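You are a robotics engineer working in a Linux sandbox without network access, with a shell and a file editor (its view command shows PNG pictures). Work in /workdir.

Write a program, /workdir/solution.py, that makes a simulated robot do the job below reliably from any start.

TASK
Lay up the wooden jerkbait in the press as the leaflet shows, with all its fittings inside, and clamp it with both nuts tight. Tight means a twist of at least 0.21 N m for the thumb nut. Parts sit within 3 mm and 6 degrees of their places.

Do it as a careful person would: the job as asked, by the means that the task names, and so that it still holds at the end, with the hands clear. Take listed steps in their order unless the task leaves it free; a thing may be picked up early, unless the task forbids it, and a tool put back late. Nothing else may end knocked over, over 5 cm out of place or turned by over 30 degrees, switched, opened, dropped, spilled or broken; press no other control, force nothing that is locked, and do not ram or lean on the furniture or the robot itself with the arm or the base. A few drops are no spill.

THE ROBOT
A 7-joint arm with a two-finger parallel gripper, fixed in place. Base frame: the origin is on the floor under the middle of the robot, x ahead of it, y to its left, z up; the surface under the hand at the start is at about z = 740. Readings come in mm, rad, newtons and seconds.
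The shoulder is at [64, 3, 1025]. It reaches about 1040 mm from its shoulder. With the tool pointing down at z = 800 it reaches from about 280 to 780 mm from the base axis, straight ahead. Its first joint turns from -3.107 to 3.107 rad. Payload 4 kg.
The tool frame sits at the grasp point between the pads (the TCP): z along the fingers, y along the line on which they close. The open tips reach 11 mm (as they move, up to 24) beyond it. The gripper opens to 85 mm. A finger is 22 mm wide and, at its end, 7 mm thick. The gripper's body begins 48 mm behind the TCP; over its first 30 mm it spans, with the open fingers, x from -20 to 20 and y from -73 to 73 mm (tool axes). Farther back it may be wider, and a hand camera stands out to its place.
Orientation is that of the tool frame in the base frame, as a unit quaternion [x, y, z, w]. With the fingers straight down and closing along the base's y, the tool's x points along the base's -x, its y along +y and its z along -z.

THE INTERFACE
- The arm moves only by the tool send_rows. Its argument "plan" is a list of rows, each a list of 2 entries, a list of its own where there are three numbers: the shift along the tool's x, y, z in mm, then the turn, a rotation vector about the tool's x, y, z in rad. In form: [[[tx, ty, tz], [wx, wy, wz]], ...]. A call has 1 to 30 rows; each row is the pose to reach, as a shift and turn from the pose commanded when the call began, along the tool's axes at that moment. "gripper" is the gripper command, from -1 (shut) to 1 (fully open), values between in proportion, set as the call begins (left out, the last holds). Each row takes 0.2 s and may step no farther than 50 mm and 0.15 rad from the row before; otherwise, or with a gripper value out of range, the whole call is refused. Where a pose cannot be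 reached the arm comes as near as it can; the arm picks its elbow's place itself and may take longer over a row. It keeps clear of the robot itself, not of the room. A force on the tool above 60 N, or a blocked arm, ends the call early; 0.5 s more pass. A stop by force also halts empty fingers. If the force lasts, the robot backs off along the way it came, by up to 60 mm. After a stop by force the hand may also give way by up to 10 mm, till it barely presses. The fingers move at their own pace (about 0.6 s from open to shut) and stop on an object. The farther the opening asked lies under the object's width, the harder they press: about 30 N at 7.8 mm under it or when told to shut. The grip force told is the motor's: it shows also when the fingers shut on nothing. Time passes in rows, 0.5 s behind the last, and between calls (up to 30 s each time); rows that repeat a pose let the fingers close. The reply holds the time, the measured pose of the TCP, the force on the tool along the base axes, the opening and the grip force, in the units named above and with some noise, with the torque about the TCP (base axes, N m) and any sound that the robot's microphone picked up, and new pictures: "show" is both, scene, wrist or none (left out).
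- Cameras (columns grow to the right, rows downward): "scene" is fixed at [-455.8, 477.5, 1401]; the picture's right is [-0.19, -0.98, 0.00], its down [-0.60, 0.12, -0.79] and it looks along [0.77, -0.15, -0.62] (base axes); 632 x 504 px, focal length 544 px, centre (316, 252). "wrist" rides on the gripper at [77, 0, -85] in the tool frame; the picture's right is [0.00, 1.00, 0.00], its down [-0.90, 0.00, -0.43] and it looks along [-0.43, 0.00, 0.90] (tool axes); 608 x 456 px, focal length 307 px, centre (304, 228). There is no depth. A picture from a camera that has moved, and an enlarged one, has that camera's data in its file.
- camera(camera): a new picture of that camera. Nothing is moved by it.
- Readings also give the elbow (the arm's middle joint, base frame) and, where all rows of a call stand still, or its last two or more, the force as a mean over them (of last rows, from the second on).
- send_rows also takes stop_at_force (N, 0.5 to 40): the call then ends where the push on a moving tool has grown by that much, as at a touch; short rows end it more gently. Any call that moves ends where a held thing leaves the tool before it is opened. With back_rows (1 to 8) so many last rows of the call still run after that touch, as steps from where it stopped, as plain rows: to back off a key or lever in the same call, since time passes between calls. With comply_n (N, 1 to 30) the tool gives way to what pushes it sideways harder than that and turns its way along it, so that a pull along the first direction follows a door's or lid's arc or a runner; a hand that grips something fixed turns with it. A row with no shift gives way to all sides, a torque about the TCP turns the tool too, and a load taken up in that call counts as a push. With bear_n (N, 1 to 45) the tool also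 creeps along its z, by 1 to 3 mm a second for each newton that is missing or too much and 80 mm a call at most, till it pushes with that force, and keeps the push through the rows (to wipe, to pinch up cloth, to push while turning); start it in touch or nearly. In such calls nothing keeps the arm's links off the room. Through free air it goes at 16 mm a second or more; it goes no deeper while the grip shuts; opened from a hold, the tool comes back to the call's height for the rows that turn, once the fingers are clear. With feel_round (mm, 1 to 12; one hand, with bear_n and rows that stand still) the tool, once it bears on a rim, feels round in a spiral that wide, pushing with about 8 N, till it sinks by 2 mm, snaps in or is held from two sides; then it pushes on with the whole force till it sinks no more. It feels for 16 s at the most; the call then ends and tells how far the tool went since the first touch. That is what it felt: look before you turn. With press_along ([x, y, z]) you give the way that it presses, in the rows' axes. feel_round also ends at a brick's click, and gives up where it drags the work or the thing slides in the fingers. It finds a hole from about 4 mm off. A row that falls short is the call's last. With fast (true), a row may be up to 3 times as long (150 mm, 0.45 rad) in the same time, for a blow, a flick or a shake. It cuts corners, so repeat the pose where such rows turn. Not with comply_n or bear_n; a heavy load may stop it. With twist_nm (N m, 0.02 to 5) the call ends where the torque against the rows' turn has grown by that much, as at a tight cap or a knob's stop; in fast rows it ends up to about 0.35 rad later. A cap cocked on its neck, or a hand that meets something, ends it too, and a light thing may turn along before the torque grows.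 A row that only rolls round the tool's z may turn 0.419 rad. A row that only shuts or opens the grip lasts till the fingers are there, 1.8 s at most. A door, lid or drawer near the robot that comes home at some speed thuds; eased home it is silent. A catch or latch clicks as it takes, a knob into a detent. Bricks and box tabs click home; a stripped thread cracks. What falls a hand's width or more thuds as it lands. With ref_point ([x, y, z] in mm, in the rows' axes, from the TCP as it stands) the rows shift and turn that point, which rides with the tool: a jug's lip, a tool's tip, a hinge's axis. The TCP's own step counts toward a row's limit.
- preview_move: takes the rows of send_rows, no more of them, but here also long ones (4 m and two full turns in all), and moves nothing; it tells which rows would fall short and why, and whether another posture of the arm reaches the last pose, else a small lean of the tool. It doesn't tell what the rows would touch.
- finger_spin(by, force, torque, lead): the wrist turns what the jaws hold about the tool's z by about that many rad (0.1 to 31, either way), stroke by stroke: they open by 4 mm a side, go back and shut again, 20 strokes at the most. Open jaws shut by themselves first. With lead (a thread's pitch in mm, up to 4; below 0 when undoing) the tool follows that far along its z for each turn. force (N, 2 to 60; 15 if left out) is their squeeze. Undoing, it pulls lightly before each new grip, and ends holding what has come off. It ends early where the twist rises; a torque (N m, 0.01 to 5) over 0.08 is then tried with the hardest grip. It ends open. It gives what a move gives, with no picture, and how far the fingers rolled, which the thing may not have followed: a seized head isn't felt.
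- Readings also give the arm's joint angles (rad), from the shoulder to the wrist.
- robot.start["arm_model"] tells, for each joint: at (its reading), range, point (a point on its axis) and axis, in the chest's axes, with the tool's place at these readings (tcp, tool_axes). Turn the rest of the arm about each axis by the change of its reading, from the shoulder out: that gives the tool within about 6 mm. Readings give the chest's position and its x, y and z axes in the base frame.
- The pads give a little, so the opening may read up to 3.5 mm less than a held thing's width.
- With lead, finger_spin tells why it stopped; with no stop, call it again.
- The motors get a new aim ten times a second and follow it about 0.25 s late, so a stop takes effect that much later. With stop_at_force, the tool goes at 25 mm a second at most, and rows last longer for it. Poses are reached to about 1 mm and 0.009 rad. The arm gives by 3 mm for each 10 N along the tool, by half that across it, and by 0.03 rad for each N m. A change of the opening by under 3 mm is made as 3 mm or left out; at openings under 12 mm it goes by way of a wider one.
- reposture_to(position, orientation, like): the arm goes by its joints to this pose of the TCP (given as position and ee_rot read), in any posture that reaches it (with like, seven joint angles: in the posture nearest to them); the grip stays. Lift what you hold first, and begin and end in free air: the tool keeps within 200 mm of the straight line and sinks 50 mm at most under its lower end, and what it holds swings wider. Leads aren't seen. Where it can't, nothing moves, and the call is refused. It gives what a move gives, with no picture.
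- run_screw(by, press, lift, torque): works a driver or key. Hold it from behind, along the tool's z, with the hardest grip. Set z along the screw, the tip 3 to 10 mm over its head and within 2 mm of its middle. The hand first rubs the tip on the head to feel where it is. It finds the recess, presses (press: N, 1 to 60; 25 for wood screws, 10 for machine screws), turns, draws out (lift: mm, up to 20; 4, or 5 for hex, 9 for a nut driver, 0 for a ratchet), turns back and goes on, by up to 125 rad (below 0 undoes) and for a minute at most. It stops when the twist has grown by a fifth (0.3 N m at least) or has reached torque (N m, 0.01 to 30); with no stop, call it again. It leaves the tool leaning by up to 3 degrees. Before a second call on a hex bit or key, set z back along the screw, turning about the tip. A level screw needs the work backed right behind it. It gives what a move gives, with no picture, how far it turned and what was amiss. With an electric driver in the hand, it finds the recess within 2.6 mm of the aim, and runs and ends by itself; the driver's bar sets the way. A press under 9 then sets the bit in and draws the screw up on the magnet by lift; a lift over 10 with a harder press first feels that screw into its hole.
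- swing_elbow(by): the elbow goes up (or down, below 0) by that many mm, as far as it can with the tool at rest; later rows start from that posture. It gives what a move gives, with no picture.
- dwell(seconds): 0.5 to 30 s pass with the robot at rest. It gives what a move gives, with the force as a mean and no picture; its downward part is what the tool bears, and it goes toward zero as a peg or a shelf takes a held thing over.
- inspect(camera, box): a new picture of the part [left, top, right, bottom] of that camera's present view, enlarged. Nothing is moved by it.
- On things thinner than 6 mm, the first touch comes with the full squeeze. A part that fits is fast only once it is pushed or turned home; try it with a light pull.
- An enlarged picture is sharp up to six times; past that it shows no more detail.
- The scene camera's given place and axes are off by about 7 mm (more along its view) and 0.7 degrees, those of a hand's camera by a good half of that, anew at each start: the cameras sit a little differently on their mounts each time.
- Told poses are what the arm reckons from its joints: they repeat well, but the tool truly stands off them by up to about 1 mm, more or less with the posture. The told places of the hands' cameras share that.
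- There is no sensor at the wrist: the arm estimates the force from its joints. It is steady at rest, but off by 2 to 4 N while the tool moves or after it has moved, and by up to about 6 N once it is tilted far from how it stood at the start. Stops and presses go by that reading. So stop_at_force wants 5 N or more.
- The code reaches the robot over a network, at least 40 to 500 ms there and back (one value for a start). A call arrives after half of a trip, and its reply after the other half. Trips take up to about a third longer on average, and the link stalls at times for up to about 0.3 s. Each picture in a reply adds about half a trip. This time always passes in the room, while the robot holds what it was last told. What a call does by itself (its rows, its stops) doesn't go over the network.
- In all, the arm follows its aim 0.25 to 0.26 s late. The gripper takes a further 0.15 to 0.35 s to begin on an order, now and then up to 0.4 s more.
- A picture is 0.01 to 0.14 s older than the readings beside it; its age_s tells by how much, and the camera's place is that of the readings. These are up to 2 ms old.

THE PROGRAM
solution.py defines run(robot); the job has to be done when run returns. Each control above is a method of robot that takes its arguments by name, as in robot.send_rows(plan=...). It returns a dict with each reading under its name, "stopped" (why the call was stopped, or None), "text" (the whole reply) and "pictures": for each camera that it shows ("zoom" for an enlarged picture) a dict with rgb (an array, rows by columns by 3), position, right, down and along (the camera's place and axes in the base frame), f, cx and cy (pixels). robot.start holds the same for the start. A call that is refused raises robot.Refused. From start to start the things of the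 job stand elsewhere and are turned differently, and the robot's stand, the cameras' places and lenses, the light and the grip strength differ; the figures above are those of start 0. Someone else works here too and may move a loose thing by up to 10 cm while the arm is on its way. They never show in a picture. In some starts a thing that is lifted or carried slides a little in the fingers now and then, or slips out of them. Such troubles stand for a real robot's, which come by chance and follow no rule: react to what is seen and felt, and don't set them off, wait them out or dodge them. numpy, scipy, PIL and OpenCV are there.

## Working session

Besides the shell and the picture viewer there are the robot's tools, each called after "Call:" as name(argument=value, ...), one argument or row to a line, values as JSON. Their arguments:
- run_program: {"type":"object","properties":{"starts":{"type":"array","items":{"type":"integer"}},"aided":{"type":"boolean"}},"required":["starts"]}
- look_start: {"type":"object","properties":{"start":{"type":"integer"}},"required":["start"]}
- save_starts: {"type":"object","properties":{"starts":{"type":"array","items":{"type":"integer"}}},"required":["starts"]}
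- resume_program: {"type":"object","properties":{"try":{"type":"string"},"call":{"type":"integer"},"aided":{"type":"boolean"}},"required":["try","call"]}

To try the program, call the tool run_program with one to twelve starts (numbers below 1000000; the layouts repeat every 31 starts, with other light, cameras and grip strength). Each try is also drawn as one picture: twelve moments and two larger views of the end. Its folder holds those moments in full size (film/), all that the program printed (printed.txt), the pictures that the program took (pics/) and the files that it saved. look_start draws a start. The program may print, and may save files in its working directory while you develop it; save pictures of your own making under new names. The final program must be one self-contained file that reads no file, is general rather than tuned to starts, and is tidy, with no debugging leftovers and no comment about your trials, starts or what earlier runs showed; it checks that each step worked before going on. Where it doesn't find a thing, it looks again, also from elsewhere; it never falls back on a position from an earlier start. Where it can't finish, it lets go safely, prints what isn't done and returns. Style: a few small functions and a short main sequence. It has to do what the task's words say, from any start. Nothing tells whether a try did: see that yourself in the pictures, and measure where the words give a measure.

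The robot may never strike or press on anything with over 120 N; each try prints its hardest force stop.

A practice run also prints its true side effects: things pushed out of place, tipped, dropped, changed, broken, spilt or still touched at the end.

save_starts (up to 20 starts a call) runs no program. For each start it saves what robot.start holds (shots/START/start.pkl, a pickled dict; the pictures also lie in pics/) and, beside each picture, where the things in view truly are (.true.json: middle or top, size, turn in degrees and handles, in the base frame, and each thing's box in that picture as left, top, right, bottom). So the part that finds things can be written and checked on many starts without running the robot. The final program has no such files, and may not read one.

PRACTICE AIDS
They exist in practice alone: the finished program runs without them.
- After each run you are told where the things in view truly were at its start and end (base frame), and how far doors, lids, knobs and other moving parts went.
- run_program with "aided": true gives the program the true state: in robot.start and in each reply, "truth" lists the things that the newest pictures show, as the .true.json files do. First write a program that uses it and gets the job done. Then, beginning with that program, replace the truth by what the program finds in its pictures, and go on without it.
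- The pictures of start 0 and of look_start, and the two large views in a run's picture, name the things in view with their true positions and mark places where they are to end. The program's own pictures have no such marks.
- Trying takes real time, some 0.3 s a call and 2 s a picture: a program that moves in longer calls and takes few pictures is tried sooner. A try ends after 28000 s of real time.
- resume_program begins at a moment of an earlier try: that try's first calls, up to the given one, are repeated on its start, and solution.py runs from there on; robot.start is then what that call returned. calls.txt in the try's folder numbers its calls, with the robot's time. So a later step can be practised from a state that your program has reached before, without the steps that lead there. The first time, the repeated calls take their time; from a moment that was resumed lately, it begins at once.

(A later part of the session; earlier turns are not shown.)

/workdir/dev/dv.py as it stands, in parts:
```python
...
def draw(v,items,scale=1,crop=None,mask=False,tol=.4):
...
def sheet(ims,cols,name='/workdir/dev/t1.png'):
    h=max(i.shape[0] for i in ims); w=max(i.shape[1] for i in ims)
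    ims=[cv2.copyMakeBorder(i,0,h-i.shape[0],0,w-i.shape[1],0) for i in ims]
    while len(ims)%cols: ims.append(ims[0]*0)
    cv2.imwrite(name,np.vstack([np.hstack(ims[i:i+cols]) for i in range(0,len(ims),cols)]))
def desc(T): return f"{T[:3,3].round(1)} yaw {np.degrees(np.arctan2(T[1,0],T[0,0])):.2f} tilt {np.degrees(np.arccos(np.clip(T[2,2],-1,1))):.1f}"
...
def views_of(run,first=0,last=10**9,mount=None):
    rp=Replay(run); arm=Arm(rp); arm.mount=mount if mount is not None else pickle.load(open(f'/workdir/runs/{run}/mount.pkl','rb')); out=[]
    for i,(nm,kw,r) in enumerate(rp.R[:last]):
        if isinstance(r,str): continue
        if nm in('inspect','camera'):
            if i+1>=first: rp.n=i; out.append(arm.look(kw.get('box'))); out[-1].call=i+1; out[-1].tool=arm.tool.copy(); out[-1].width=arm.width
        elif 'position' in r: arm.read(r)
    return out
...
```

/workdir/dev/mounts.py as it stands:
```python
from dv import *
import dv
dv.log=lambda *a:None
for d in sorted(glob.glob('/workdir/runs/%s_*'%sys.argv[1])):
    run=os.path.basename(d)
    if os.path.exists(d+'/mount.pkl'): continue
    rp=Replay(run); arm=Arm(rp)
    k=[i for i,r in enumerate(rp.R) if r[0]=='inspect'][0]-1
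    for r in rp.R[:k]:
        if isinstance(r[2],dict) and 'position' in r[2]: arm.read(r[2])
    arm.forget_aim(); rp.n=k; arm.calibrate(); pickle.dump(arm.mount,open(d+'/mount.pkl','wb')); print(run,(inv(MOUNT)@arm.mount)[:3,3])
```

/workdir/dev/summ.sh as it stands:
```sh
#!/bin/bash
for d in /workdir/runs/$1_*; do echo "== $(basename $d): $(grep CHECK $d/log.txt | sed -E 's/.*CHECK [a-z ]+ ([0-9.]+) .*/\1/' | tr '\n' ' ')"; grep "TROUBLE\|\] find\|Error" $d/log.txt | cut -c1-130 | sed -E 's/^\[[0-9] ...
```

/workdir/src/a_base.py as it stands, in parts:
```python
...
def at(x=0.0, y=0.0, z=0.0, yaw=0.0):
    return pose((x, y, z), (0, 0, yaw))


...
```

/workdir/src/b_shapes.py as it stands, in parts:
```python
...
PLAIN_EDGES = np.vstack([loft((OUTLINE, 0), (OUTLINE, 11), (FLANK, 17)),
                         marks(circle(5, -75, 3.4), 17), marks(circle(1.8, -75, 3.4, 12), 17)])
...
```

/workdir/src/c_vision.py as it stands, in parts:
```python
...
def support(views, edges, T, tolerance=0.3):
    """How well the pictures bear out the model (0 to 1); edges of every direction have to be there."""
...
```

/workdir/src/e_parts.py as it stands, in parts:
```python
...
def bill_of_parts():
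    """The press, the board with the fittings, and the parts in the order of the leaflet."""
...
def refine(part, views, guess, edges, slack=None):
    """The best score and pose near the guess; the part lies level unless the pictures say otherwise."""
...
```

Call:
run_program(
  starts=[310,311,313,318,322,326,327,328,332,333,334,335],
  aided=false,
)

```text
start 310: the program ran to its end; ended at 1147 s after 714 calls; force stops 0; side effects: none; picture: runs/039_start310/film.png
truly, at the start (base frame, mm): glue press middle [386.0, 406.0, 777.0], turned 150.0 degrees; grooved lure half middle [50.0, 509.0, 757.0], turned -47.0 degrees; wire harness middle [161.0, 614.0, 762.0], turned -47.0 degrees; large lead weight middle [562.0, 255.0, 759.0], turned 42.0 degrees; medium lead weight middle [636.0, 209.0, 759.0], turned -156.0 degrees; small lead weight middle [636.0, 124.0, 759.0], turned -41.0 degrees; red rattle middle [592.0, 83.0, 761.0], turned -40.0 degrees; beech dowel middle [559.0, 144.0, 759.0], turned 92.0 degrees; beech dowel middle [591.0, 158.0, 759.0], turned -142.0 degrees; plain lure half middle [108.0, 564.0, 757.0], turned -47.0 degrees; clamp bar middle [590.0, -20.0, 761.0], turned 135.0 degrees; thumb nut middle [563.0, 191.0, 757.0], turned -19.0 degrees; thumb nut middle [603.0, 241.0, 757.0], turned 117.0 degrees; jerkbait board middle [112.0, 567.0, 750.0], turned -47.0 degrees; jerkbait leaflet middle [571.0, 561.0, 873.0], turned -41.0 degrees
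truly, at the end (base frame, mm): glue press middle [386.0, 406.0, 777.0], turned 150.0 degrees; grooved lure half middle [386.0, 406.0, 763.0], turned 150.0 degrees; wire harness middle [394.0, 421.0, 770.0], turned 150.0 degrees; plain lure half middle [386.0, 406.0, 780.0], turned 149.0 degrees; clamp bar middle [386.0, 406.0, 797.0], turned 150.0 degrees; thumb nut middle [502.0, 338.0, 813.0], turned -49.0 degrees; thumb nut middle [269.0, 474.0, 813.0], turned 154.0 degrees; weights board middle [581.0, 125.0, 747.0], turned -40.0 degrees; jerkbait leaflet middle [571.0, 561.0, 873.0], turned -41.0 degrees
The jerkbait is laid up and both nuts are tight.
calls 714 cpu 121

start 311: the program ran to its end; ended at 1419 s after 737 calls; force stops 0; side effects: none; picture: runs/039_start311/film.png
truly, at the start (base frame, mm): glue press middle [389.0, 461.0, 777.0], turned -139.0 degrees; grooved lure half middle [126.0, 590.0, 757.0], turned -54.0 degrees; wire harness middle [250.0, 678.0, 762.0], turned -54.0 degrees; large lead weight middle [607.0, 104.0, 761.0], turned -44.0 degrees; medium lead weight middle [628.0, 223.0, 759.0], turned -62.0 degrees; small lead weight middle [545.0, 261.0, 759.0], turned 50.0 degrees; red rattle middle [679.0, 297.0, 759.0], turned 85.0 degrees; beech dowel middle [521.0, 187.0, 761.0], turned -44.0 degrees; beech dowel middle [706.0, 261.0, 759.0], turned 2.0 degrees; plain lure half middle [191.0, 636.0, 757.0], turned -54.0 degrees; clamp bar middle [693.0, 92.0, 763.0], turned -122.0 degrees; thumb nut middle [600.0, 295.0, 757.0], turned 19.0 degrees; thumb nut middle [683.0, 218.0, 757.0], turned -44.0 degrees; weights board middle [641.0, 189.0, 747.0], turned -44.0 degrees
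truly, at the end (base frame, mm): glue press middle [389.0, 461.0, 777.0], turned -139.0 degrees; grooved lure half middle [388.0, 461.0, 763.0], turned -139.0 degrees; wire harness middle [377.0, 475.0, 770.0], turned -139.0 degrees; plain lure half middle [389.0, 461.0, 780.0], turned -138.0 degrees; clamp bar middle [389.0, 461.0, 797.0], turned -139.0 degrees; thumb nut middle [491.0, 550.0, 813.0], turned 0.0 degrees; thumb nut middle [287.0, 372.0, 813.0], turned -30.0 degrees; jerkbait board middle [195.0, 639.0, 750.0], turned -54.0 degrees; weights board middle [641.0, 189.0, 747.0], turned -44.0 degrees
The jerkbait is laid up and both nuts are tight.
calls 737 cpu 124

start 313: the program ran to its end; ended at 1079 s after 672 calls; force stops 0; side effects: none; picture: runs/039_start313/film.png
truly, at the start (base frame, mm): glue press middle [389.0, 526.0, 777.0], turned -62.0 degrees; grooved lure half middle [-25.0, 664.0, 757.0], turned -44.0 degrees; wire harness middle [117.0, 747.0, 762.0], turned -43.0 degrees; large lead weight middle [526.0, 156.0, 761.0], turned -40.0 degrees; medium lead weight middle [473.0, 279.0, 761.0], turned -40.0 degrees; small lead weight middle [475.0, 330.0, 759.0], turned -115.0 degrees; red rattle middle [504.0, 312.0, 759.0], turned -44.0 degrees; beech dowel middle [586.0, 234.0, 759.0], turned 75.0 degrees; beech dowel middle [439.0, 278.0, 759.0], turned 138.0 degrees; plain lure half middle [67.0, 694.0, 757.0], turned -43.0 degrees; clamp bar middle [623.0, 185.0, 763.0], turned 50.0 degrees; thumb nut middle [549.0, 273.0, 757.0], turned -22.0 degrees; thumb nut middle [607.0, 323.0, 757.0], turned -15.0 degrees
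truly, at the end (base frame, mm): glue press middle [388.0, 525.0, 777.0], turned -62.0 degrees; grooved lure half middle [389.0, 526.0, 763.0], turned -62.0 degrees; wire harness middle [375.0, 518.0, 770.0], turned -62.0 degrees; plain lure half middle [389.0, 525.0, 780.0], turned -62.0 degrees; clamp bar middle [389.0, 525.0, 797.0], turned 118.0 degrees; thumb nut middle [325.0, 644.0, 813.0], turned -34.0 degrees; thumb nut middle [452.0, 406.0, 813.0], turned -23.0 degrees; jerkbait board middle [70.0, 698.0, 750.0], turned -43.0 degrees
The jerkbait is laid up and both nuts are tight.
calls 672 cpu 117

start 318: the program ran to its end; ended at 1124 s after 674 calls; force stops 0; side effects: none; picture: runs/039_start318/film.png
truly, at the start (base frame, mm): glue press middle [367.0, 458.0, 777.0], turned -112.0 degrees; grooved lure half middle [141.0, 576.0, 757.0], turned -41.0 degrees; wire harness middle [242.0, 690.0, 762.0], turned -41.0 degrees; large lead weight middle [536.0, 216.0, 759.0], turned -148.0 degrees; medium lead weight middle [628.0, 216.0, 759.0], turned 76.0 degrees; small lead weight middle [695.0, 163.0, 759.0], turned 67.0 degrees; red rattle middle [669.0, 176.0, 759.0], turned -139.0 degrees; beech dowel middle [649.0, 248.0, 759.0], turned 173.0 degrees; beech dowel middle [642.0, 288.0, 759.0], turned 86.0 degrees; plain lure half middle [194.0, 636.0, 757.0], turned -41.0 degrees; clamp bar middle [756.0, 161.0, 763.0], turned 53.0 degrees; thumb nut middle [595.0, 269.0, 757.0], turned 85.0 degrees; thumb nut middle [707.0, 232.0, 757.0], turned -141.0 degrees; jerkbait board middle [197.0, 639.0, 750.0], turned -41.0 degrees
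truly, at the end (base frame, mm): glue press middle [367.0, 458.0, 777.0], turned -112.0 degrees; grooved lure half middle [367.0, 458.0, 763.0], turned -112.0 degrees; wire harness middle [351.0, 464.0, 770.0], turned -112.0 degrees; plain lure half middle [367.0, 457.0, 780.0], turned -112.0 degrees; clamp bar middle [367.0, 457.0, 797.0], turned -112.0 degrees; thumb nut middle [418.0, 583.0, 813.0], turned 60.0 degrees; thumb nut middle [316.0, 333.0, 813.0], turned -135.0 degrees; jerkbait board middle [197.0, 639.0, 750.0], turned -41.0 degrees
The jerkbait is laid up and both nuts are tight.
calls 674 cpu 114

start 322: the program ran to its end; ended at 1224 s after 671 calls; force stops 0; side effects: none; picture: runs/039_start322/film.png
truly, at the start (base frame, mm): glue press middle [404.0, 362.0, 777.0], turned 82.0 degrees; grooved lure half middle [145.0, 490.0, 757.0], turned -45.0 degrees; wire harness middle [254.0, 598.0, 762.0], turned -45.0 degrees; large lead weight middle [552.0, 182.0, 759.0], turned -158.0 degrees; medium lead weight middle [642.0, 173.0, 759.0], turned 105.0 degrees; small lead weight middle [654.0, 128.0, 759.0], turned 156.0 degrees; red rattle middle [728.0, 188.0, 759.0], turned -152.0 degrees; beech dowel middle [688.0, 106.0, 759.0], turned -106.0 degrees; beech dowel middle [533.0, 162.0, 759.0], turned 160.0 degrees; plain lure half middle [202.0, 547.0, 757.0], turned -45.0 degrees; clamp bar middle [716.0, 47.0, 763.0], turned 41.0 degrees; thumb nut middle [671.0, 209.0, 757.0], turned -81.0 degrees; thumb nut middle [738.0, 134.0, 757.0], turned -137.0 degrees; weights board middle [656.0, 115.0, 747.0], turned -49.0 degrees
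truly, at the end (base frame, mm): glue press middle [403.0, 362.0, 777.0], turned 82.0 degrees; grooved lure half middle [402.0, 363.0, 763.0], turned 82.0 degrees; wire harness middle [420.0, 361.0, 770.0], turned 82.0 degrees; plain lure half middle [402.0, 363.0, 780.0], turned 82.0 degrees; clamp bar middle [402.0, 362.0, 797.0], turned -98.0 degrees; thumb nut middle [384.0, 229.0, 813.0], turned -85.0 degrees; thumb nut middle [422.0, 496.0, 813.0], turned -137.0 degrees; weights board middle [656.0, 115.0, 747.0], turned -49.0 degrees; jerkbait leaflet middle [625.0, 590.0, 873.0], turned -45.0 degrees
The jerkbait is laid up and both nuts are tight.
calls 671 cpu 116

start 326: the program ran to its end; ended at 1061 s after 668 calls; force stops 0; side effects: none; picture: runs/039_start326/film.png
truly, at the start (base frame, mm): glue press middle [357.0, 441.0, 777.0], turned -2.0 degrees; grooved lure half middle [34.0, 672.0, 757.0], turned -42.0 degrees; wire harness middle [202.0, 777.0, 762.0], turned -32.0 degrees; large lead weight middle [662.0, 207.0, 759.0], turned 42.0 degrees; medium lead weight middle [567.0, 318.0, 759.0], turned -168.0 degrees; small lead weight middle [554.0, 169.0, 761.0], turned -41.0 degrees; red rattle middle [611.0, 236.0, 759.0], turned -105.0 degrees; beech dowel middle [630.0, 328.0, 759.0], turned 100.0 degrees; beech dowel middle [672.0, 176.0, 759.0], turned 115.0 degrees; plain lure half middle [92.0, 755.0, 757.0], turned -37.0 degrees; clamp bar middle [696.0, 157.0, 763.0], turned 49.0 degrees; thumb nut middle [610.0, 300.0, 757.0], turned -41.0 degrees; thumb nut middle [726.0, 277.0, 757.0], turned -177.0 degrees; weights board middle [629.0, 216.0, 747.0], turned -41.0 degrees
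truly, at the end (base frame, mm): glue press middle [357.0, 441.0, 777.0], turned -2.0 degrees; grooved lure half middle [357.0, 442.0, 763.0], turned -2.0 degrees; wire harness middle [356.0, 424.0, 770.0], turned -2.0 degrees; plain lure half middle [357.0, 442.0, 780.0], turned -2.0 degrees; clamp bar middle [357.0, 442.0, 797.0], turned -2.0 degrees; thumb nut middle [222.0, 445.0, 813.0], turned -34.0 degrees; thumb nut middle [492.0, 438.0, 813.0], turned 176.0 degrees; jerkbait board middle [166.0, 719.0, 750.0], turned -32.0 degrees
The jerkbait is laid up and both nuts are tight.
calls 668 cpu 113

start 327: the program ran to its end; ended at 1295 s after 811 calls; force stops 0; side effects: none; picture: runs/039_start327/film.png
truly, at the start (base frame, mm): glue press middle [444.0, 402.0, 777.0], turned 55.0 degrees; grooved lure half middle [193.0, 511.0, 757.0], turned -39.0 degrees; wire harness middle [289.0, 630.0, 762.0], turned -39.0 degrees; large lead weight middle [586.0, 289.0, 759.0], turned 136.0 degrees; medium lead weight middle [660.0, 328.0, 759.0], turned -176.0 degrees; small lead weight middle [570.0, 163.0, 761.0], turned -48.0 degrees; red rattle middle [702.0, 232.0, 759.0], turned -160.0 degrees; beech dowel middle [530.0, 208.0, 761.0], turned -48.0 degrees; beech dowel middle [722.0, 206.0, 759.0], turned -1.0 degrees; plain lure half middle [244.0, 574.0, 757.0], turned -39.0 degrees; clamp bar middle [732.0, 158.0, 763.0], turned -135.0 degrees; thumb nut middle [725.0, 274.0, 757.0], turned -116.0 degrees; thumb nut middle [672.0, 206.0, 757.0], turned -155.0 degrees; weights board middle [650.0, 202.0, 747.0], turned -48.0 degrees
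truly, at the end (base frame, mm): glue press middle [444.0, 402.0, 777.0], turned 54.0 degrees; grooved lure half middle [443.0, 403.0, 763.0], turned 54.0 degrees; wire harness middle [457.0, 393.0, 770.0], turned 55.0 degrees; plain lure half middle [443.0, 403.0, 780.0], turned 54.0 degrees; clamp bar middle [444.0, 403.0, 797.0], turned 54.0 degrees; thumb nut middle [523.0, 512.0, 813.0], turned -99.0 degrees; thumb nut middle [365.0, 292.0, 813.0], turned -152.0 degrees; weights board middle [650.0, 202.0, 747.0], turned -48.0 degrees; jerkbait board middle [247.0, 577.0, 750.0], turned -39.0 degrees
The jerkbait is laid up and both nuts are tight.
calls 811 cpu 137

start 328: the program ran to its end; ended at 1263 s after 674 calls; force stops 0; side effects: none; picture: runs/039_start328/film.png
truly, at the start (base frame, mm): glue press middle [415.0, 364.0, 777.0], turned -147.0 degrees; grooved lure half middle [184.0, 478.0, 757.0], turned -26.0 degrees; wire harness middle [250.0, 615.0, 762.0], turned -26.0 degrees; large lead weight middle [600.0, 70.0, 759.0], turned -109.0 degrees; medium lead weight middle [583.0, 205.0, 759.0], turned -39.0 degrees; small lead weight middle [652.0, 198.0, 759.0], turned -5.0 degrees; red rattle middle [616.0, 216.0, 759.0], turned -145.0 degrees; beech dowel middle [631.0, 88.0, 759.0], turned -125.0 degrees; beech dowel middle [534.0, 250.0, 759.0], turned -23.0 degrees; plain lure half middle [219.0, 550.0, 757.0], turned -26.0 degrees; clamp bar middle [747.0, 168.0, 760.0], turned 125.0 degrees; thumb nut middle [665.0, 155.0, 757.0], turned 159.0 degrees; thumb nut middle [614.0, 315.0, 757.0], turned -46.0 degrees; jerkbait board middle [221.0, 554.0, 750.0], turned -26.0 degrees; weights board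 middle [595.0, 178.0, 747.0], turned -49.0 degrees
truly, at the end (base frame, mm): glue press middle [415.0, 364.0, 777.0], turned -147.0 degrees; grooved lure half middle [416.0, 364.0, 763.0], turned -147.0 degrees; wire harness middle [406.0, 379.0, 770.0], turned -147.0 degrees; plain lure half middle [416.0, 364.0, 780.0], turned -147.0 degrees; clamp bar middle [415.0, 364.0, 797.0], turned -148.0 degrees; thumb nut middle [302.0, 291.0, 813.0], turned 162.0 degrees; thumb nut middle [529.0, 437.0, 813.0], turned -56.0 degrees; weights board middle [595.0, 178.0, 747.0], turned -49.0 degrees; jerkbait board middle [221.0, 554.0, 750.0], turned -26.0 degrees; jerkbait leaflet middle [649.0, 571.0, 873.0], turned -47.0 degrees
The jerkbait is laid up and both nuts are tight.
calls 674 cpu 115

start 332: the program ran to its end; ended at 1122 s after 725 calls; force stops 0; side effects: none; picture: runs/039_start332/film.png
truly, at the start (base frame, mm): glue press middle [361.0, 407.0, 777.0], turned -129.0 degrees; grooved lure half middle [40.0, 598.0, 757.0], turned -44.0 degrees; wire harness middle [147.0, 707.0, 762.0], turned -44.0 degrees; large lead weight middle [568.0, 354.0, 759.0], turned -59.0 degrees; medium lead weight middle [553.0, 246.0, 759.0], turned -158.0 degrees; small lead weight middle [632.0, 256.0, 759.0], turned -105.0 degrees; red rattle middle [478.0, 302.0, 759.0], turned -32.0 degrees; beech dowel middle [584.0, 334.0, 759.0], turned 49.0 degrees; beech dowel middle [620.0, 216.0, 759.0], turned 84.0 degrees; plain lure half middle [96.0, 655.0, 757.0], turned -44.0 degrees; clamp bar middle [631.0, 166.0, 763.0], turned 48.0 degrees; thumb nut middle [517.0, 341.0, 757.0], turned 177.0 degrees; thumb nut middle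 [615.0, 307.0, 757.0], turned 93.0 degrees; weights board middle [564.0, 227.0, 747.0], turned -42.0 degrees
truly, at the end (base frame, mm): glue press middle [361.0, 407.0, 777.0], turned -129.0 degrees; grooved lure half middle [362.0, 407.0, 763.0], turned -129.0 degrees; wire harness middle [348.0, 418.0, 770.0], turned -129.0 degrees; plain lure half middle [362.0, 407.0, 780.0], turned -129.0 degrees; clamp bar middle [361.0, 406.0, 797.0], turned 51.0 degrees; thumb nut middle [276.0, 302.0, 813.0], turned 175.0 degrees; thumb nut middle [446.0, 511.0, 813.0], turned 87.0 degrees; weights board middle [564.0, 227.0, 747.0], turned -42.0 degrees
The jerkbait is laid up and both nuts are tight.
calls 725 cpu 122

start 333: the program ran to its end; ended at 1499 s after 815 calls; force stops 0; side effects: none; picture: runs/039_start333/film.png
truly, at the start (base frame, mm): glue press middle [369.0, 473.0, 777.0], turned 7.0 degrees; grooved lure half middle [123.0, 647.0, 757.0], turned -41.0 degrees; wire harness middle [222.0, 763.0, 762.0], turned -41.0 degrees; large lead weight middle [668.0, 254.0, 759.0], turned -43.0 degrees; medium lead weight middle [575.0, 283.0, 759.0], turned 171.0 degrees; small lead weight middle [534.0, 287.0, 759.0], turned -110.0 degrees; red rattle middle [630.0, 200.0, 759.0], turned 45.0 degrees; beech dowel middle [599.0, 362.0, 759.0], turned -102.0 degrees; beech dowel middle [499.0, 287.0, 759.0], turned 145.0 degrees; plain lure half middle [175.0, 708.0, 757.0], turned -41.0 degrees; clamp bar middle [651.0, 157.0, 763.0], turned 43.0 degrees; thumb nut middle [561.0, 331.0, 757.0], turned 91.0 degrees; thumb nut middle [626.0, 270.0, 757.0], turned 139.0 degrees; jerkbait board middle [178.0, 711.0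, 750.0], turned -41.0 degrees
truly, at the end (base frame, mm): glue press middle [369.0, 473.0, 777.0], turned 7.0 degrees; grooved lure half middle [370.0, 473.0, 763.0], turned 7.0 degrees; wire harness middle [371.0, 456.0, 770.0], turned 7.0 degrees; plain lure half middle [370.0, 473.0, 780.0], turned 7.0 degrees; clamp bar middle [369.0, 473.0, 797.0], turned 7.0 degrees; thumb nut middle [235.0, 456.0, 813.0], turned 99.0 degrees; thumb nut middle [503.0, 490.0, 813.0], turned 132.0 degrees; jerkbait board middle [178.0, 711.0, 750.0], turned -41.0 degrees
The jerkbait is laid up and both nuts are tight.
calls 815 cpu 131

start 334: the program ran to its end; ended at 1218 s after 712 calls; force stops 0; side effects: none; picture: runs/039_start334/film.png
truly, at the start (base frame, mm): glue press middle [389.0, 447.0, 777.0], turned 109.0 degrees; grooved lure half middle [54.0, 645.0, 757.0], turned -58.0 degrees; wire harness middle [183.0, 726.0, 762.0], turned -58.0 degrees; large lead weight middle [622.0, 323.0, 759.0], turned 22.0 degrees; medium lead weight middle [681.0, 259.0, 759.0], turned -104.0 degrees; small lead weight middle [619.0, 374.0, 759.0], turned 118.0 degrees; red rattle middle [664.0, 321.0, 759.0], turned -114.0 degrees; beech dowel middle [582.0, 263.0, 759.0], turned 79.0 degrees; beech dowel middle [573.0, 288.0, 759.0], turned 94.0 degrees; plain lure half middle [121.0, 687.0, 757.0], turned -58.0 degrees; clamp bar middle [669.0, 172.0, 763.0], turned 44.0 degrees; thumb nut middle [560.0, 329.0, 757.0], turned -23.0 degrees; thumb nut middle [641.0, 243.0, 757.0], turned -34.0 degrees; weights board middle [606.0, 237.0, 747.0], turned -46.0 degrees
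truly, at the end (base frame, mm): glue press middle [388.0, 446.0, 777.0], turned 109.0 degrees; grooved lure half middle [387.0, 447.0, 763.0], turned 109.0 degrees; wire harness middle [404.0, 453.0, 770.0], turned 110.0 degrees; plain lure half middle [388.0, 447.0, 780.0], turned 109.0 degrees; clamp bar middle [388.0, 446.0, 797.0], turned 109.0 degrees; thumb nut middle [433.0, 319.0, 813.0], turned -61.0 degrees; thumb nut middle [343.0, 574.0, 813.0], turned -44.0 degrees; weights board middle [606.0, 237.0, 747.0], turned -46.0 degrees
The jerkbait is laid up and both nuts are tight.
calls 712 cpu 123

start 335: the program ran to its end; ended at 1212 s after 752 calls; force stops 0; side effects: none; picture: runs/039_start335/film.png
truly, at the start (base frame, mm): glue press middle [409.0, 379.0, 777.0], turned -97.0 degrees; grooved lure half middle [90.0, 548.0, 757.0], turned -40.0 degrees; wire harness middle [187.0, 665.0, 762.0], turned -40.0 degrees; large lead weight middle [566.0, 286.0, 759.0], turned 48.0 degrees; medium lead weight middle [559.0, 229.0, 759.0], turned -78.0 degrees; small lead weight middle [654.0, 134.0, 759.0], turned 165.0 degrees; red rattle middle [480.0, 199.0, 759.0], turned 10.0 degrees; beech dowel middle [692.0, 228.0, 759.0], turned 129.0 degrees; beech dowel middle [489.0, 136.0, 759.0], turned 142.0 degrees; plain lure half middle [141.0, 609.0, 757.0], turned -40.0 degrees; clamp bar middle [676.0, 106.0, 763.0], turned 45.0 degrees; thumb nut middle [612.0, 317.0, 757.0], turned -177.0 degrees; thumb nut middle [610.0, 240.0, 757.0], turned -128.0 degrees; jerkbait board middle [144.0, 613.0, 750.0], turned -40.0 degrees
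truly, at the end (base frame, mm): glue press middle [409.0, 379.0, 777.0], turned -97.0 degrees; grooved lure half middle [410.0, 380.0, 763.0], turned -96.0 degrees; wire harness middle [393.0, 382.0, 770.0], turned -96.0 degrees; plain lure half middle [409.0, 380.0, 780.0], turned -96.0 degrees; clamp bar middle [409.0, 379.0, 797.0], turned 83.0 degrees; thumb nut middle [393.0, 245.0, 813.0], turned 163.0 degrees; thumb nut middle [424.0, 513.0, 813.0], turned -177.0 degrees; jerkbait board middle [144.0, 613.0, 750.0], turned -40.0 degrees; weights board middle [612.0, 170.0, 747.0], turned -45.0 degrees
The jerkbait is laid up and both nuts are tight.
calls 752 cpu 125
```

```bash
cd /workdir; dev/summ.sh 039
```

```text
== 039_start310: 0.94 0.78 0.11 0.37 0.53 0.25 0.55 0.42 0.99 0.17 0.4 0.55 0.26 0.51 0.79 1.37 6.44 0.62 6.95 0.38 
[11] find press [333.04 389.88 790.  ]
[145] TROUBLE stopped in row 12: the held thing left the tool; the commanded pose is now the measured one
[146] find medium weight [467.7 336.6 882.3]
== 039_start311: 1.31 0.38 0.19 0.36 0.04 0.52 0.43 0.28 0.53 0.22 0.34 0.09 0.52 0.44 0.76 0.5 6.55 0.71 7.03 0.96 
[11] find press [367.01 425.7  790.  ]
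[93] TROUBLE stopped in row 2: the held thing left the tool; the commanded pose is now the measured one
[95] find grooved half [396.7 470.6 796.9]
[190] TROUBLE stopped in row 11: the held thing left the tool; the commanded pose is now the measured one
[191] find large weight [433.9 431.5 881.2]
== 039_start313: 1.02 0.87 0.22 0.24 0.65 0.5 0.49 0.36 0.99 0.21 0.26 0.61 0.49 0.48 0.61 1.44 6.49 0.89 6.81 0.76 
[11] find press [306.04 425.04 790.  ]
== 039_start318: 0.75 0.63 0.59 0.18 0.38 0.5 0.45 0.35 0.69 0.62 0.17 0.37 0.49 0.47 0.96 1.14 6.36 0.96 6.32 0.71 
[11] find press [334.25 400.62 790.  ]
== 039_start322: 0.74 0.91 0.44 0.51 0.48 0.63 0.35 0.44 0.94 0.22 0.51 1.01 0.63 0.36 0.33 1.56 6.71 0.96 6.85 0.57 
[11] find press [519.94 377.8  790.  ]
== 039_start326: 0.75 1.73 0.43 0.45 0.23 0.61 0.5 0.6 1.14 0.45 0.46 0.22 0.63 0.49 0.99 0.59 7.25 0.18 6.62 1.07 
[11] find press [334.12 445.2  790.  ]
== 039_start327: 0.97 0.72 0.28 0.14 0.06 0.5 0.43 0.31 0.78 0.26 0.21 0.12 0.5 0.4 0.92 0.59 6.36 0.72 6.5 1.07 
[11] find press [414.38 408.43 790.  ]
[370] TROUBLE the plain half is not where I expected it
[371] find plain half [443.73 403.05 773.38]
[390] TROUBLE the plain half is not where I expected it
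[391] find plain half [443.73 403.05 773.38]
[410] TROUBLE the plain half is not where I expected it
[411] find plain half [443.73 403.05 773.38]
[511] TROUBLE the head nut is not where I expected it
[513] find head nut [672.06 206.13 750.71]
== 039_start328: 0.97 0.75 0.55 0.59 0.13 0.24 0.4 0.27 0.98 0.57 0.65 0.12 0.23 0.44 0.9 1.37 6.42 0.62 6.12 1.12 
[11] find press [423.01 370.76 790.  ]
== 039_start332: 1.88 1.39 0.55 0.35 0.12 0.33 0.41 0.3 1.27 0.56 0.34 0.13 0.37 0.38 0.61 1.08 6.51 0.96 6.5 0.61 
[11] find press [304.21 453.53 790.  ]
[144] TROUBLE stopped in row 4: the held thing left the tool; the commanded pose is now the measured one
[145] find medium weight [553.5 245.8 859.7]
== 039_start333: 1.34 1.82 0.15 0.25 0.35 0.23 0.45 0.21 1.39 0.17 0.29 0.39 0.4 0.51 0.91 0.49 6.54 0.62 7.21 0.94 
[11] find press [403.1  433.26 790.  ]
[207] TROUBLE stopped in row 5: the held thing left the tool; the commanded pose is now the measured one
[208] find small weight [412.7 399.6 882.2]
[380] TROUBLE stopped in row 4: the held thing left the tool; the commanded pose is now the measured one
[381] find tail dowel [498.3 285.8 858.8]
== 039_start334: 1.28 1.09 0.35 0.22 0.64 0.23 0.34 0.29 1.33 0.37 0.2 0.67 0.24 0.38 0.72 1.39 7.19 0.47 6.37 0.95 
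[11] find press [294.22 466.82 790.  ]
[172] TROUBLE the large weight is not where I expected it
[174] find large weight [621.44 323.31 759.2 ]
== 039_start335: 1.21 0.65 0.51 0.35 0.21 0.25 0.46 0.39 1.05 0.54 0.31 0.23 0.19 0.43 1.28 0.74 6.35 0.87 6.88 0.77 
[11] find press [457.24 445.11 790.  ]
[79] TROUBLE the grooved half is not where I expected it
[81] find grooved half [ 90.51 548.15 767.72]
[106] TROUBLE I can't get the fingers round the grooved half
[245] TROUBLE stopped in row 8: the held thing left the tool; the commanded pose is now the measured one
[246] find small weight [550.8 247.8 881.2]
```

View /workdir/runs/039_start333/film.png

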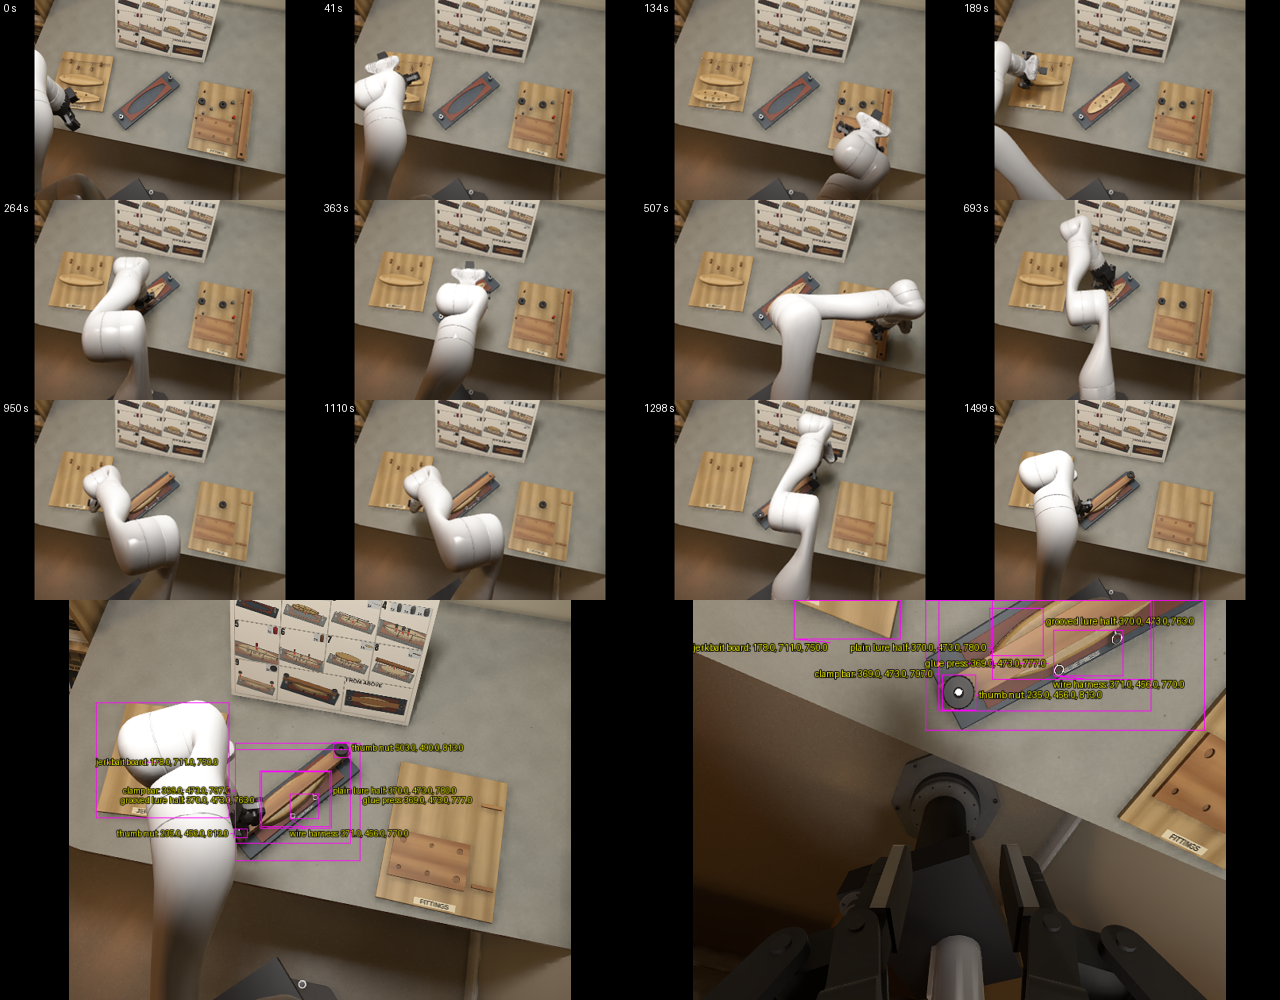

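```bash
cd /workdir && awk -F'[][]' '$2>=352 && $2<=440' runs/039_start327/log.txt | cut -c1-170; echo; awk -F'[][]' '$2>=500 && $2<=545' runs/039_start327/log.txt | grep -v stroke | cut -c1-170; echo ======; awk -F'[][]' '$2>=60 && $2<=135' runs/039_start335/log.txt | cut -c1-170; echo =====;  awk -F'[][]' '$2>=160 && $2<=215' runs/039_start334/log.txt | cut -c1-170
```

```text
[352]   width 53.4 29.6
[354] place plain half [  0.81 551.52 806.95   0.14  -0.     0.  ]
[358]   host grooved half 0.63 0.62 shift [-0.37  0.41  0.7 ] at [443.39 402.83 773.46] tilt 0.0
[359]   in hand 1.0 0.56 moved [ 0.25 -0.14  0.18] [-0.4  -0.01 -0.96]
[362]   in hand 1.0 0.68 moved [ 0.11  0.04 -0.46] [0.15 0.01 0.99]
[362]   host grooved half 0.63 0.0 shift [0.   0.   0.01] at [443.39 402.83 773.47] tilt 0.0
[364]   feel None short 0.41 [-0.1, -1.3, 2.1]
[370]   host grooved half 0.1 0.1 shift [3.47 0.62 0.35] at [446.86 403.45 773.82] tilt 0.0
[370]   confirm plain half 0.42 shift [0.39 0.94 0.44] at [443.78 403.77 773.91] tilt 0.0 colour 0.0
[370] TROUBLE the plain half is not where I expected it
[371] find plain half [443.73 403.05 773.38]
[386] found plain half 0.66 [443.23 402.96 773.  ] 0.02
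[390]   host grooved half 0.11 0.12 shift [ 1.97 -0.76  0.37] at [445.36 402.07 773.85] tilt 0.0
[390]   confirm plain half 0.39 shift [0.65 0.83 0.45] at [443.89 403.79 773.45] tilt 0.0 colour 0.0
[390] TROUBLE the plain half is not where I expected it
[391] find plain half [443.73 403.05 773.38]
[406] found plain half 0.55 [443.31 403.04 773.56] 0.01
[410]   host grooved half 0.1 0.08 shift [ 1.98 -0.59  0.08] at [445.37 402.24 773.55] tilt 0.0
[410]   confirm plain half 0.41 shift [ 0.65  0.99 -0.01] at [444.04 403.82 773.47] tilt 0.0 colour 0.0
[410] TROUBLE the plain half is not where I expected it
[411] find plain half [443.73 403.05 773.38]

[502]   host press 0.45 0.41 shift [ 0.63  0.77 -0.29] at [444.62 403.28 772.3 ] tilt 0.0
[502]   confirm clamp bar 0.84 shift [-0.   -0.04 -0.4 ] at [444.51 402.81 789.45] tilt 0.0 colour 0.0
[502] CHECK clamp bar 0.59 [-0.44 -0.19  0.15]
[502] pick head nut [  0.33 645.22 777.69   0.46  -0.03  -0.03] grasp (array([-0.  ,  0.  , 27.76]), 0.0)
[507]   confirm head nut 0.71 shift [-0.19 -0.37  0.75] at [672.06 206.13 750.71] tilt 0.0 colour 0.0
[510]   feel None short -0.47 [-0.1, -0.1, 2.5]
[511]   confirm head nut 0.51 shift [ 0.   -0.    0.02] at [672.06 206.12 750.73] tilt 0.0 colour 0.0
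[511] TROUBLE the head nut is not where I expected it
[513] find head nut [672.06 206.13 750.71]
[543] found head nut 0.67 [667.38 261.55 750.39] 0.05
[543] pick head nut [  0.41 660.02 778.11  -0.13  -0.01  -0.05] grasp (array([ 0.  , -0.  , 27.76]), 0.0)
======
[70] found head nut 0.7 [609.53 239.99 750.59] 0.03
[70] found large weight 0.64 [565.77 285.95 759.89] 0.02
[70] found head dowel 0.62 [691.33 227.3  759.95] 0.01
[70] found rattle 0.62 [479.51 197.89 760.2 ] 0.01
[70] found tail dowel 0.62 [487.93 135.48 760.33] 0.01
[70] found tail nut 0.61 [612.12 316.5  750.35] 0.03
[70] found medium weight 0.59 [558.27 228.47 761.56] 0.04
[70] found small weight 0.59 [653.8  133.53 762.7 ] 0.01
[70] pick grooved half [  1.53 553.97 777.53   0.92  -0.01  -0.01] grasp (array([-10.  ,  -0.  ,  10.56]), 0.0)
[75]   confirm grooved half 0.79 shift [0.41 0.9  0.77] at [ 90.51 548.15 767.72] tilt 0.001 colour 0.0
[78]   feel None short 0.12 [-0.8, 0.1, 1.5]
[79]   confirm grooved half 0.55 shift [0.   0.   0.02] at [ 90.51 548.15 767.74] tilt 0.001 colour 0.0
[79] TROUBLE the grooved half is not where I expected it
[81] find grooved half [ 90.51 548.15 767.72]
[96] found grooved half 0.88 [120.71 546.41 767.25] 0.02
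[96] pick grooved half [  1.48 556.33 792.1   -0.43  -0.     0.  ] grasp None
[101]   confirm grooved half 0.84 shift [-0.24  0.91  0.78] at [120.47 547.31 768.03] tilt 0.0 colour 0.0
[105]   feel None short 2.09 [-1.2, -0.7, 4.2]
[106]   drawn [-17.68 -17.68] [1.9, 2.5, 6.9]
[106] TROUBLE I can't get the fingers round the grooved half
[108] pick grooved half [  1.51 537.18 778.59   0.94  -0.     0.  ] grasp (array([-10.  ,  -0.  ,  10.56]), 0.0)
[113]   confirm grooved half 0.83 shift [ 4.62  5.3  -0.47] at [107.42 534.94 767.55] tilt 0.001 colour 0.0
[116]   feel None short -0.21 [-0.4, -0.2, 0.7]
[117]   confirm grooved half 0.83 shift [ 0.02 -0.02  0.11] at [107.43 534.91 767.66] tilt 0.001 colour 0.0
[119]   feel None short -0.02 [0.5, -1.1, 1.4]
[120]   width 53.6 35.7
[122] place grooved half [  0.84 522.6  791.47   0.63  -0.     0.  ]
[126]   host press 0.57 0.48 shift [ 0.65  1.49 -0.75] at [410.02 379.62 774.21] tilt 0.0
[127]   in hand 1.0 0.83 moved [ 0.23 -0.23 -0.04] [-2.06 -0.04 -3.81]
[130]   in hand 1.0 0.82 moved [ 0.01 -0.01 -0.04] [-1.62  0.07 -0.22]
[130]   host press 0.53 0.41 shift [-0.05 -0.26 -0.08] at [409.97 379.36 774.12] tilt 0.0
[132]   feel None short 0.21 [0.0, 0.9, -0.3]
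=====
[163]   host grooved half 0.78 0.74 shift [ 0.24 -0.13 -0.19] at [387.01 446.57 772.02] tilt 0.0
[163]   confirm medium weight 0.81 shift [-0.09  0.34 -0.02] at [413.99 407.66 773.99] tilt 0.0 colour 0.0
[163] CHECK medium weight 0.35 [ 0.35 -0.03 -0.02]
[163] pick large weight [  0.52 646.57 783.93  -0.26  -0.01  -0.02] grasp (array([-0.  ,  0.  , 24.04]), 0.0)
[168]   confirm large weight 0.86 shift [ 0.73  0.57 -0.7 ] at [621.44 323.31 759.2 ] tilt 0.0 colour 0.0
[171]   feel None short -0.34 [1.0, 1.1, 0.2]
[172]   confirm large weight 0.63 shift [-0.  0.  0.] at [621.44 323.31 759.2 ] tilt 0.0 colour 0.0
[172] TROUBLE the large weight is not where I expected it
[174] find large weight [621.44 323.31 759.2 ]
[204] found large weight 0.66 [648.25 378.15 757.85] 0.01
[204] pick large weight [  0.57 699.24 781.89  -0.31  -0.    -0.  ] grasp (array([-0.  ,  0.  , 24.04]), 0.0)
[209]   confirm large weight 0.81 shift [0.69 0.11 0.55] at [648.94 378.25 758.4 ] tilt 0.001 colour 0.0
[212]   feel None short -0.04 [-1.1, 0.6, -0.4]
[213]   confirm large weight 0.83 shift [-0.   -0.01  0.21] at [648.93 378.24 758.61] tilt 0.0 colour 0.0
[215]   feel None short -0.14 [0.2, 1.1, -0.4]
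```

```bash
cd /workdir && cat dev/dv.py
```

```text
import sys,glob,pickle,time,json,os
sys.path.insert(0,'/workdir/dev')
import numpy as np
np.set_printoptions(suppress=True,precision=2,linewidth=200)
def source(): return ''.join(open(f).read() for f in sorted(glob.glob('/workdir/src/[a-y]_*.py')))
exec(compile(source(),'lure','exec'),globals())
def load(p): return pickle.load(open(p+'.pkl','rb'))
def axes(pic):
    T=np.eye(4); T[:3,:3]=Rotation.from_matrix(np.c_[pic['right'],pic['down'],pic['along']]).as_matrix(); return T
def oldview(d,mount,width=None):
    tool=axes(d['pic'])@inv(MOUNT); tool[:3,3]=d['pos']; v=View(d['pic'],tool@mount)
    if width is not None:
        for b in np.concatenate(hand_corners(width)[:5]): v.hide(apply(tool,b))
    return v
def draw(v,items,scale=1,crop=None,mask=False,tol=.4):
    im=(255*(v.rgb/255.)**.75).astype(np.uint8)[...,::-1].copy()
    if mask: im[v.free==0]//=2; im[v.free==0,0]+=60
    o=0
    if crop is not None:
        c=v.project(crop[0]); w=crop[1]*v.f/norm(v.camera[:3,3]-crop[0]); scale=400/w; o=c-w/2*(1+1j)
        im=cv2.warpAffine(im,np.array([[scale,0,-o.real*scale],[0,scale,-o.imag*scale]]),(400,400),flags=cv2.INTER_CUBIC)
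    elif scale!=1: im=cv2.warpAffine(im,np.array([[scale,0,0],[0,scale,0.]]),(int(im.shape[1]*scale),int(im.shape[0]*scale)),flags=cv2.INTER_CUBIC)
    for e,T in items:
        p,uv,n,sl=v.contour(e,T)
        if len(p)<1: continue
        off,w=v.nearest_edges(uv,n,np.hypot(tol*np.median(norm(sl,axis=1)),.6))
        for q,k in zip((uv-o)*scale,w): cv2.circle(im,(int(q.real*8),int(q.imag*8)),8,(0,int(255*k),int(255*(1-k))),-1,cv2.LINE_AA,3)
    return im
def sheet(ims,cols,name='/workdir/dev/t1.png'):
    h=max(i.shape[0] for i in ims); w=max(i.shape[1] for i in ims)
    ims=[cv2.copyMakeBorder(i,0,h-i.shape[0],0,w-i.shape[1],0) for i in ims]
    while len(ims)%cols: ims.append(ims[0]*0)
    cv2.imwrite(name,np.vstack([np.hstack(ims[i:i+cols]) for i in range(0,len(ims),cols)]))
def desc(T): return f"{T[:3,3].round(1)} yaw {np.degrees(np.arctan2(T[1,0],T[0,0])):.2f} tilt {np.degrees(np.arccos(np.clip(T[2,2],-1,1))):.1f}"
def oldcal(s):
    vs=[]
    for n in ['g1_0','g1_1','g-0.5_0']:
        d=load(f'/workdir/runs/012_start{s}/{n}'); v=View(d['pic'],MOUNT); v.edges=finger_edges(d['extra'][0]); vs.append(v)
    G=[at(*g) for g in itertools.product(np.arange(-6,7,2.),repeat=3)]
    G.sort(key=lambda T:-support(vs,None,T,1.0))
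    F=[fit(vs,None,T,(5,5,5,.01,.01,.01),1.5,.05) for T in G[:4]]; S=[support(vs,None,T,.15) for T in F]
    return F,S,vs
def records(run):
    d=f'/workdir/runs/{run}'; f=open(d+'/rec.pkl','rb'); start=pickle.load(f); R=[]
    files=sorted(p for p in glob.glob(d+'/pics/*.png') if not os.path.basename(p).startswith('000_')); 
    files.sort(key=lambda p:int(os.path.basename(p).split('_')[0])); k=0
    if 'wrist' not in (start.get('pictures') or {}): start=dict(start,pictures=pickle.load(open(sorted(glob.glob(f'/workdir/dev/state_*_{run.split("_")[1]}_*.pkl'))[0],'rb'))['start']['pictures'])
    while True:
        try: r=pickle.load(f)
        except EOFError: break
        if isinstance(r[2],dict):
            for name in sorted(r[2]['pictures']):
                P=r[2]['pictures'][name]
                if k==0 and norm(np.subtract(json.load(open(files[0][:-3]+'json'))['position'],P['position']))>.01: k=1
                P['file']=files[k]; k+=1
        R.append(r)
    return start,R
class Replay:
    class Refused(Exception): pass
    class End(BaseException): pass
    def __init__(s,run,stop=None): s.start,s.R=records(run); s.n=0; s.stop=stop or len(s.R)
    def __getattr__(s,name):
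        def call(**kw):
            if s.n>=s.stop: raise s.End('end')
            nm,k0,r=s.R[s.n]; s.n+=1
            if nm!=name: raise s.End(f'diverged at {s.n}: {nm} vs {name}')
            if isinstance(r,str): raise s.Refused(r)
            r=dict(r); r['pictures']={k:dict(p,rgb=cv2.imread(p['file'])[...,::-1].copy()) for k,p in r['pictures'].items()}
            return r
        return call
def truth_of(R):
    out=[]
    for r in R:
        if isinstance(r[2],dict):
            for t in r[2].get('truth') or []:
                if not any(o['name']==t['name'] and norm(np.subtract(o['centre'],t['centre']))<3 for o in out): out.append(t)
    return out
def views_of(run,first=0,last=10**9,mount=None):
    rp=Replay(run); arm=Arm(rp); arm.mount=mount if mount is not None else pickle.load(open(f'/workdir/runs/{run}/mount.pkl','rb')); out=[]
    for i,(nm,kw,r) in enumerate(rp.R[:last]):
        if isinstance(r,str): continue
        if nm in('inspect','camera'):
            if i+1>=first: rp.n=i; out.append(arm.look(kw.get('box'))); out[-1].call=i+1; out[-1].tool=arm.tool.copy(); out[-1].width=arm.width
        elif 'position' in r: arm.read(r)
    return out
def track(run,name,first,last,rel=True):
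    f=open(f'/workdir/runs/{run}/rec.pkl','rb'); pickle.load(f); i=0; prev=None
    while i<last:
        try: n,k,r=pickle.load(f)
        except EOFError: break
        i+=1
        if i>=first and isinstance(r,dict) and 'position' in r:
            T=pose(r['position'],Rotation.from_quat(r['ee_rot']).as_rotvec())
            d=[(t['centre'],t['yaw'],t['tilt'],t['foot_top_z']) for t in r.get('truth') or [] if name in t['name']]
            print(i,T[:3,3],'w',r['grip_width'],'F',r['force'],(r['stopped'] or '')[:45],d if d!=prev else '"'); prev=d
def shots(run,calls,cols=3,size=(608,456)):
    s,R=records(run); ims=[]
    for c in calls:
        r=R[c-1][2]
        if isinstance(r,dict) and r['pictures']:
            im=cv2.resize(cv2.imread(list(r['pictures'].values())[0]['file']),size); cv2.putText(im,str(c),(5,25),0,1,(0,255,0),2); ims.append(im)
    sheet(ims,cols)
def forces(run,first,last,only=None):
    f=open(f'/workdir/runs/{run}/rec.pkl','rb'); pickle.load(f); i=0
    while i<last:
        try: n,k,r=pickle.load(f)
        except EOFError: break
        i+=1
        if i>=first and isinstance(r,dict) and 'position' in r and (only is None or only in k):
            T=pose(r['position'],Rotation.from_quat(r['ee_rot']).as_rotvec())
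            print(i,T[:3,3],'h %.2f'%to_polar(T)[3],'w',r['grip_width'],'F',r['force'],'M',r['moment'],(r['stopped'] or '')[:110])
def truths(run,first,last,name):
    f=open(f'/workdir/runs/{run}/rec.pkl','rb'); pickle.load(f); i=0; prev=None
    while i<last:
        try: n,k,r=pickle.load(f)
        except EOFError: break
        i+=1
        if i>=first and isinstance(r,dict):
            d=[(t['name'][:9],t['centre'],t['yaw'],t['tilt']) for t in r.get('truth') or [] if any(s in t['name'] for s in name.split('|'))]
            if d and d!=prev: print(i,d); prev=d
```

```bash
cd /workdir && awk -F'[][]' '$2>=411 && $2<=490' runs/039_start327/log.txt | grep -v "feel\|in hand" | cut -c1-170 | head -30; cd dev; python3 mounts.py 039 >/dev/null 2>&1; python3 - <<'E'
from dv import *
vs=views_of('039_start327',366,371)
print([v.call for v in vs])
T=at(443.3,403.0,773.2,np.radians(54.3))
s,T2=refine(bill_of_parts()[2][8],vs,T,PLAIN_EDGES); print(s,desc(T2),[support([v],PLAIN_EDGES,T2) for v in vs])
sheet([draw(v,[(PLAIN_EDGES,T2)],1.3) for v in vs]+[draw(v,[],1.3) for v in vs],2)
E
grep -h "confirm plain half" ../runs/039_*/log.txt | awk '{print $5}' | tr '\n' ' '
```

```text
[411] find plain half [443.73 403.05 773.38]
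[466] found plain half 0.4 [443.57 402.79 772.99] 0.02
[470]   host grooved half 0.1 0.1 shift [2.82 0.04 0.26] at [446.21 402.87 773.74] tilt 0.0
[470]   confirm plain half 0.48 shift [0.44 0.66 0.44] at [443.83 403.49 773.91] tilt 0.0 colour 0.0
[470] CHECK plain half 0.92 [0.79 0.02 0.44]
[470] pick clamp bar [  0.19 644.22 782.61  -2.54  -0.    -0.  ] grasp (array([-55.  ,  -0.  ,  26.46]), 0.0)
[476]   confirm clamp bar 0.65 shift [ 0.65  0.55 -0.16] at [732.57 158.97 755.91] tilt 0.002 colour 0.0
[480]   confirm clamp bar 0.67 shift [-0.01 -0.1   0.06] at [732.56 158.87 755.97] tilt 0.002 colour 0.0
[483]   width 28.1 29.4
[485] place clamp bar [  0.82 610.51 841.58   0.12  -0.     0.  ]
[490]   host press 0.59 0.6 shift [ 0.26 -0.05 -1.1 ] at [443.47 402.84 773.27] tilt 0.0
[368, 370]
0.4237190809471271 [443.8 403.8 773.9] yaw 54.44 tilt 0.0 [np.float64(0.37606441051917017), np.float64(0.44756800588699464)]
0.64 0.66 0.71 0.66 0.66 0.63 0.65 0.64 0.74 0.64 0.63 0.61 0.65 0.64 0.62 0.65 0.67 0.75 0.6 0.62 0.42 0.39 0.41 0.48 0.57 0.58 0.56 0.66 0.68 0.59 0.53 0.58 0.7 0.61 0.61 0.72 0.66 0.67 0.66 
```

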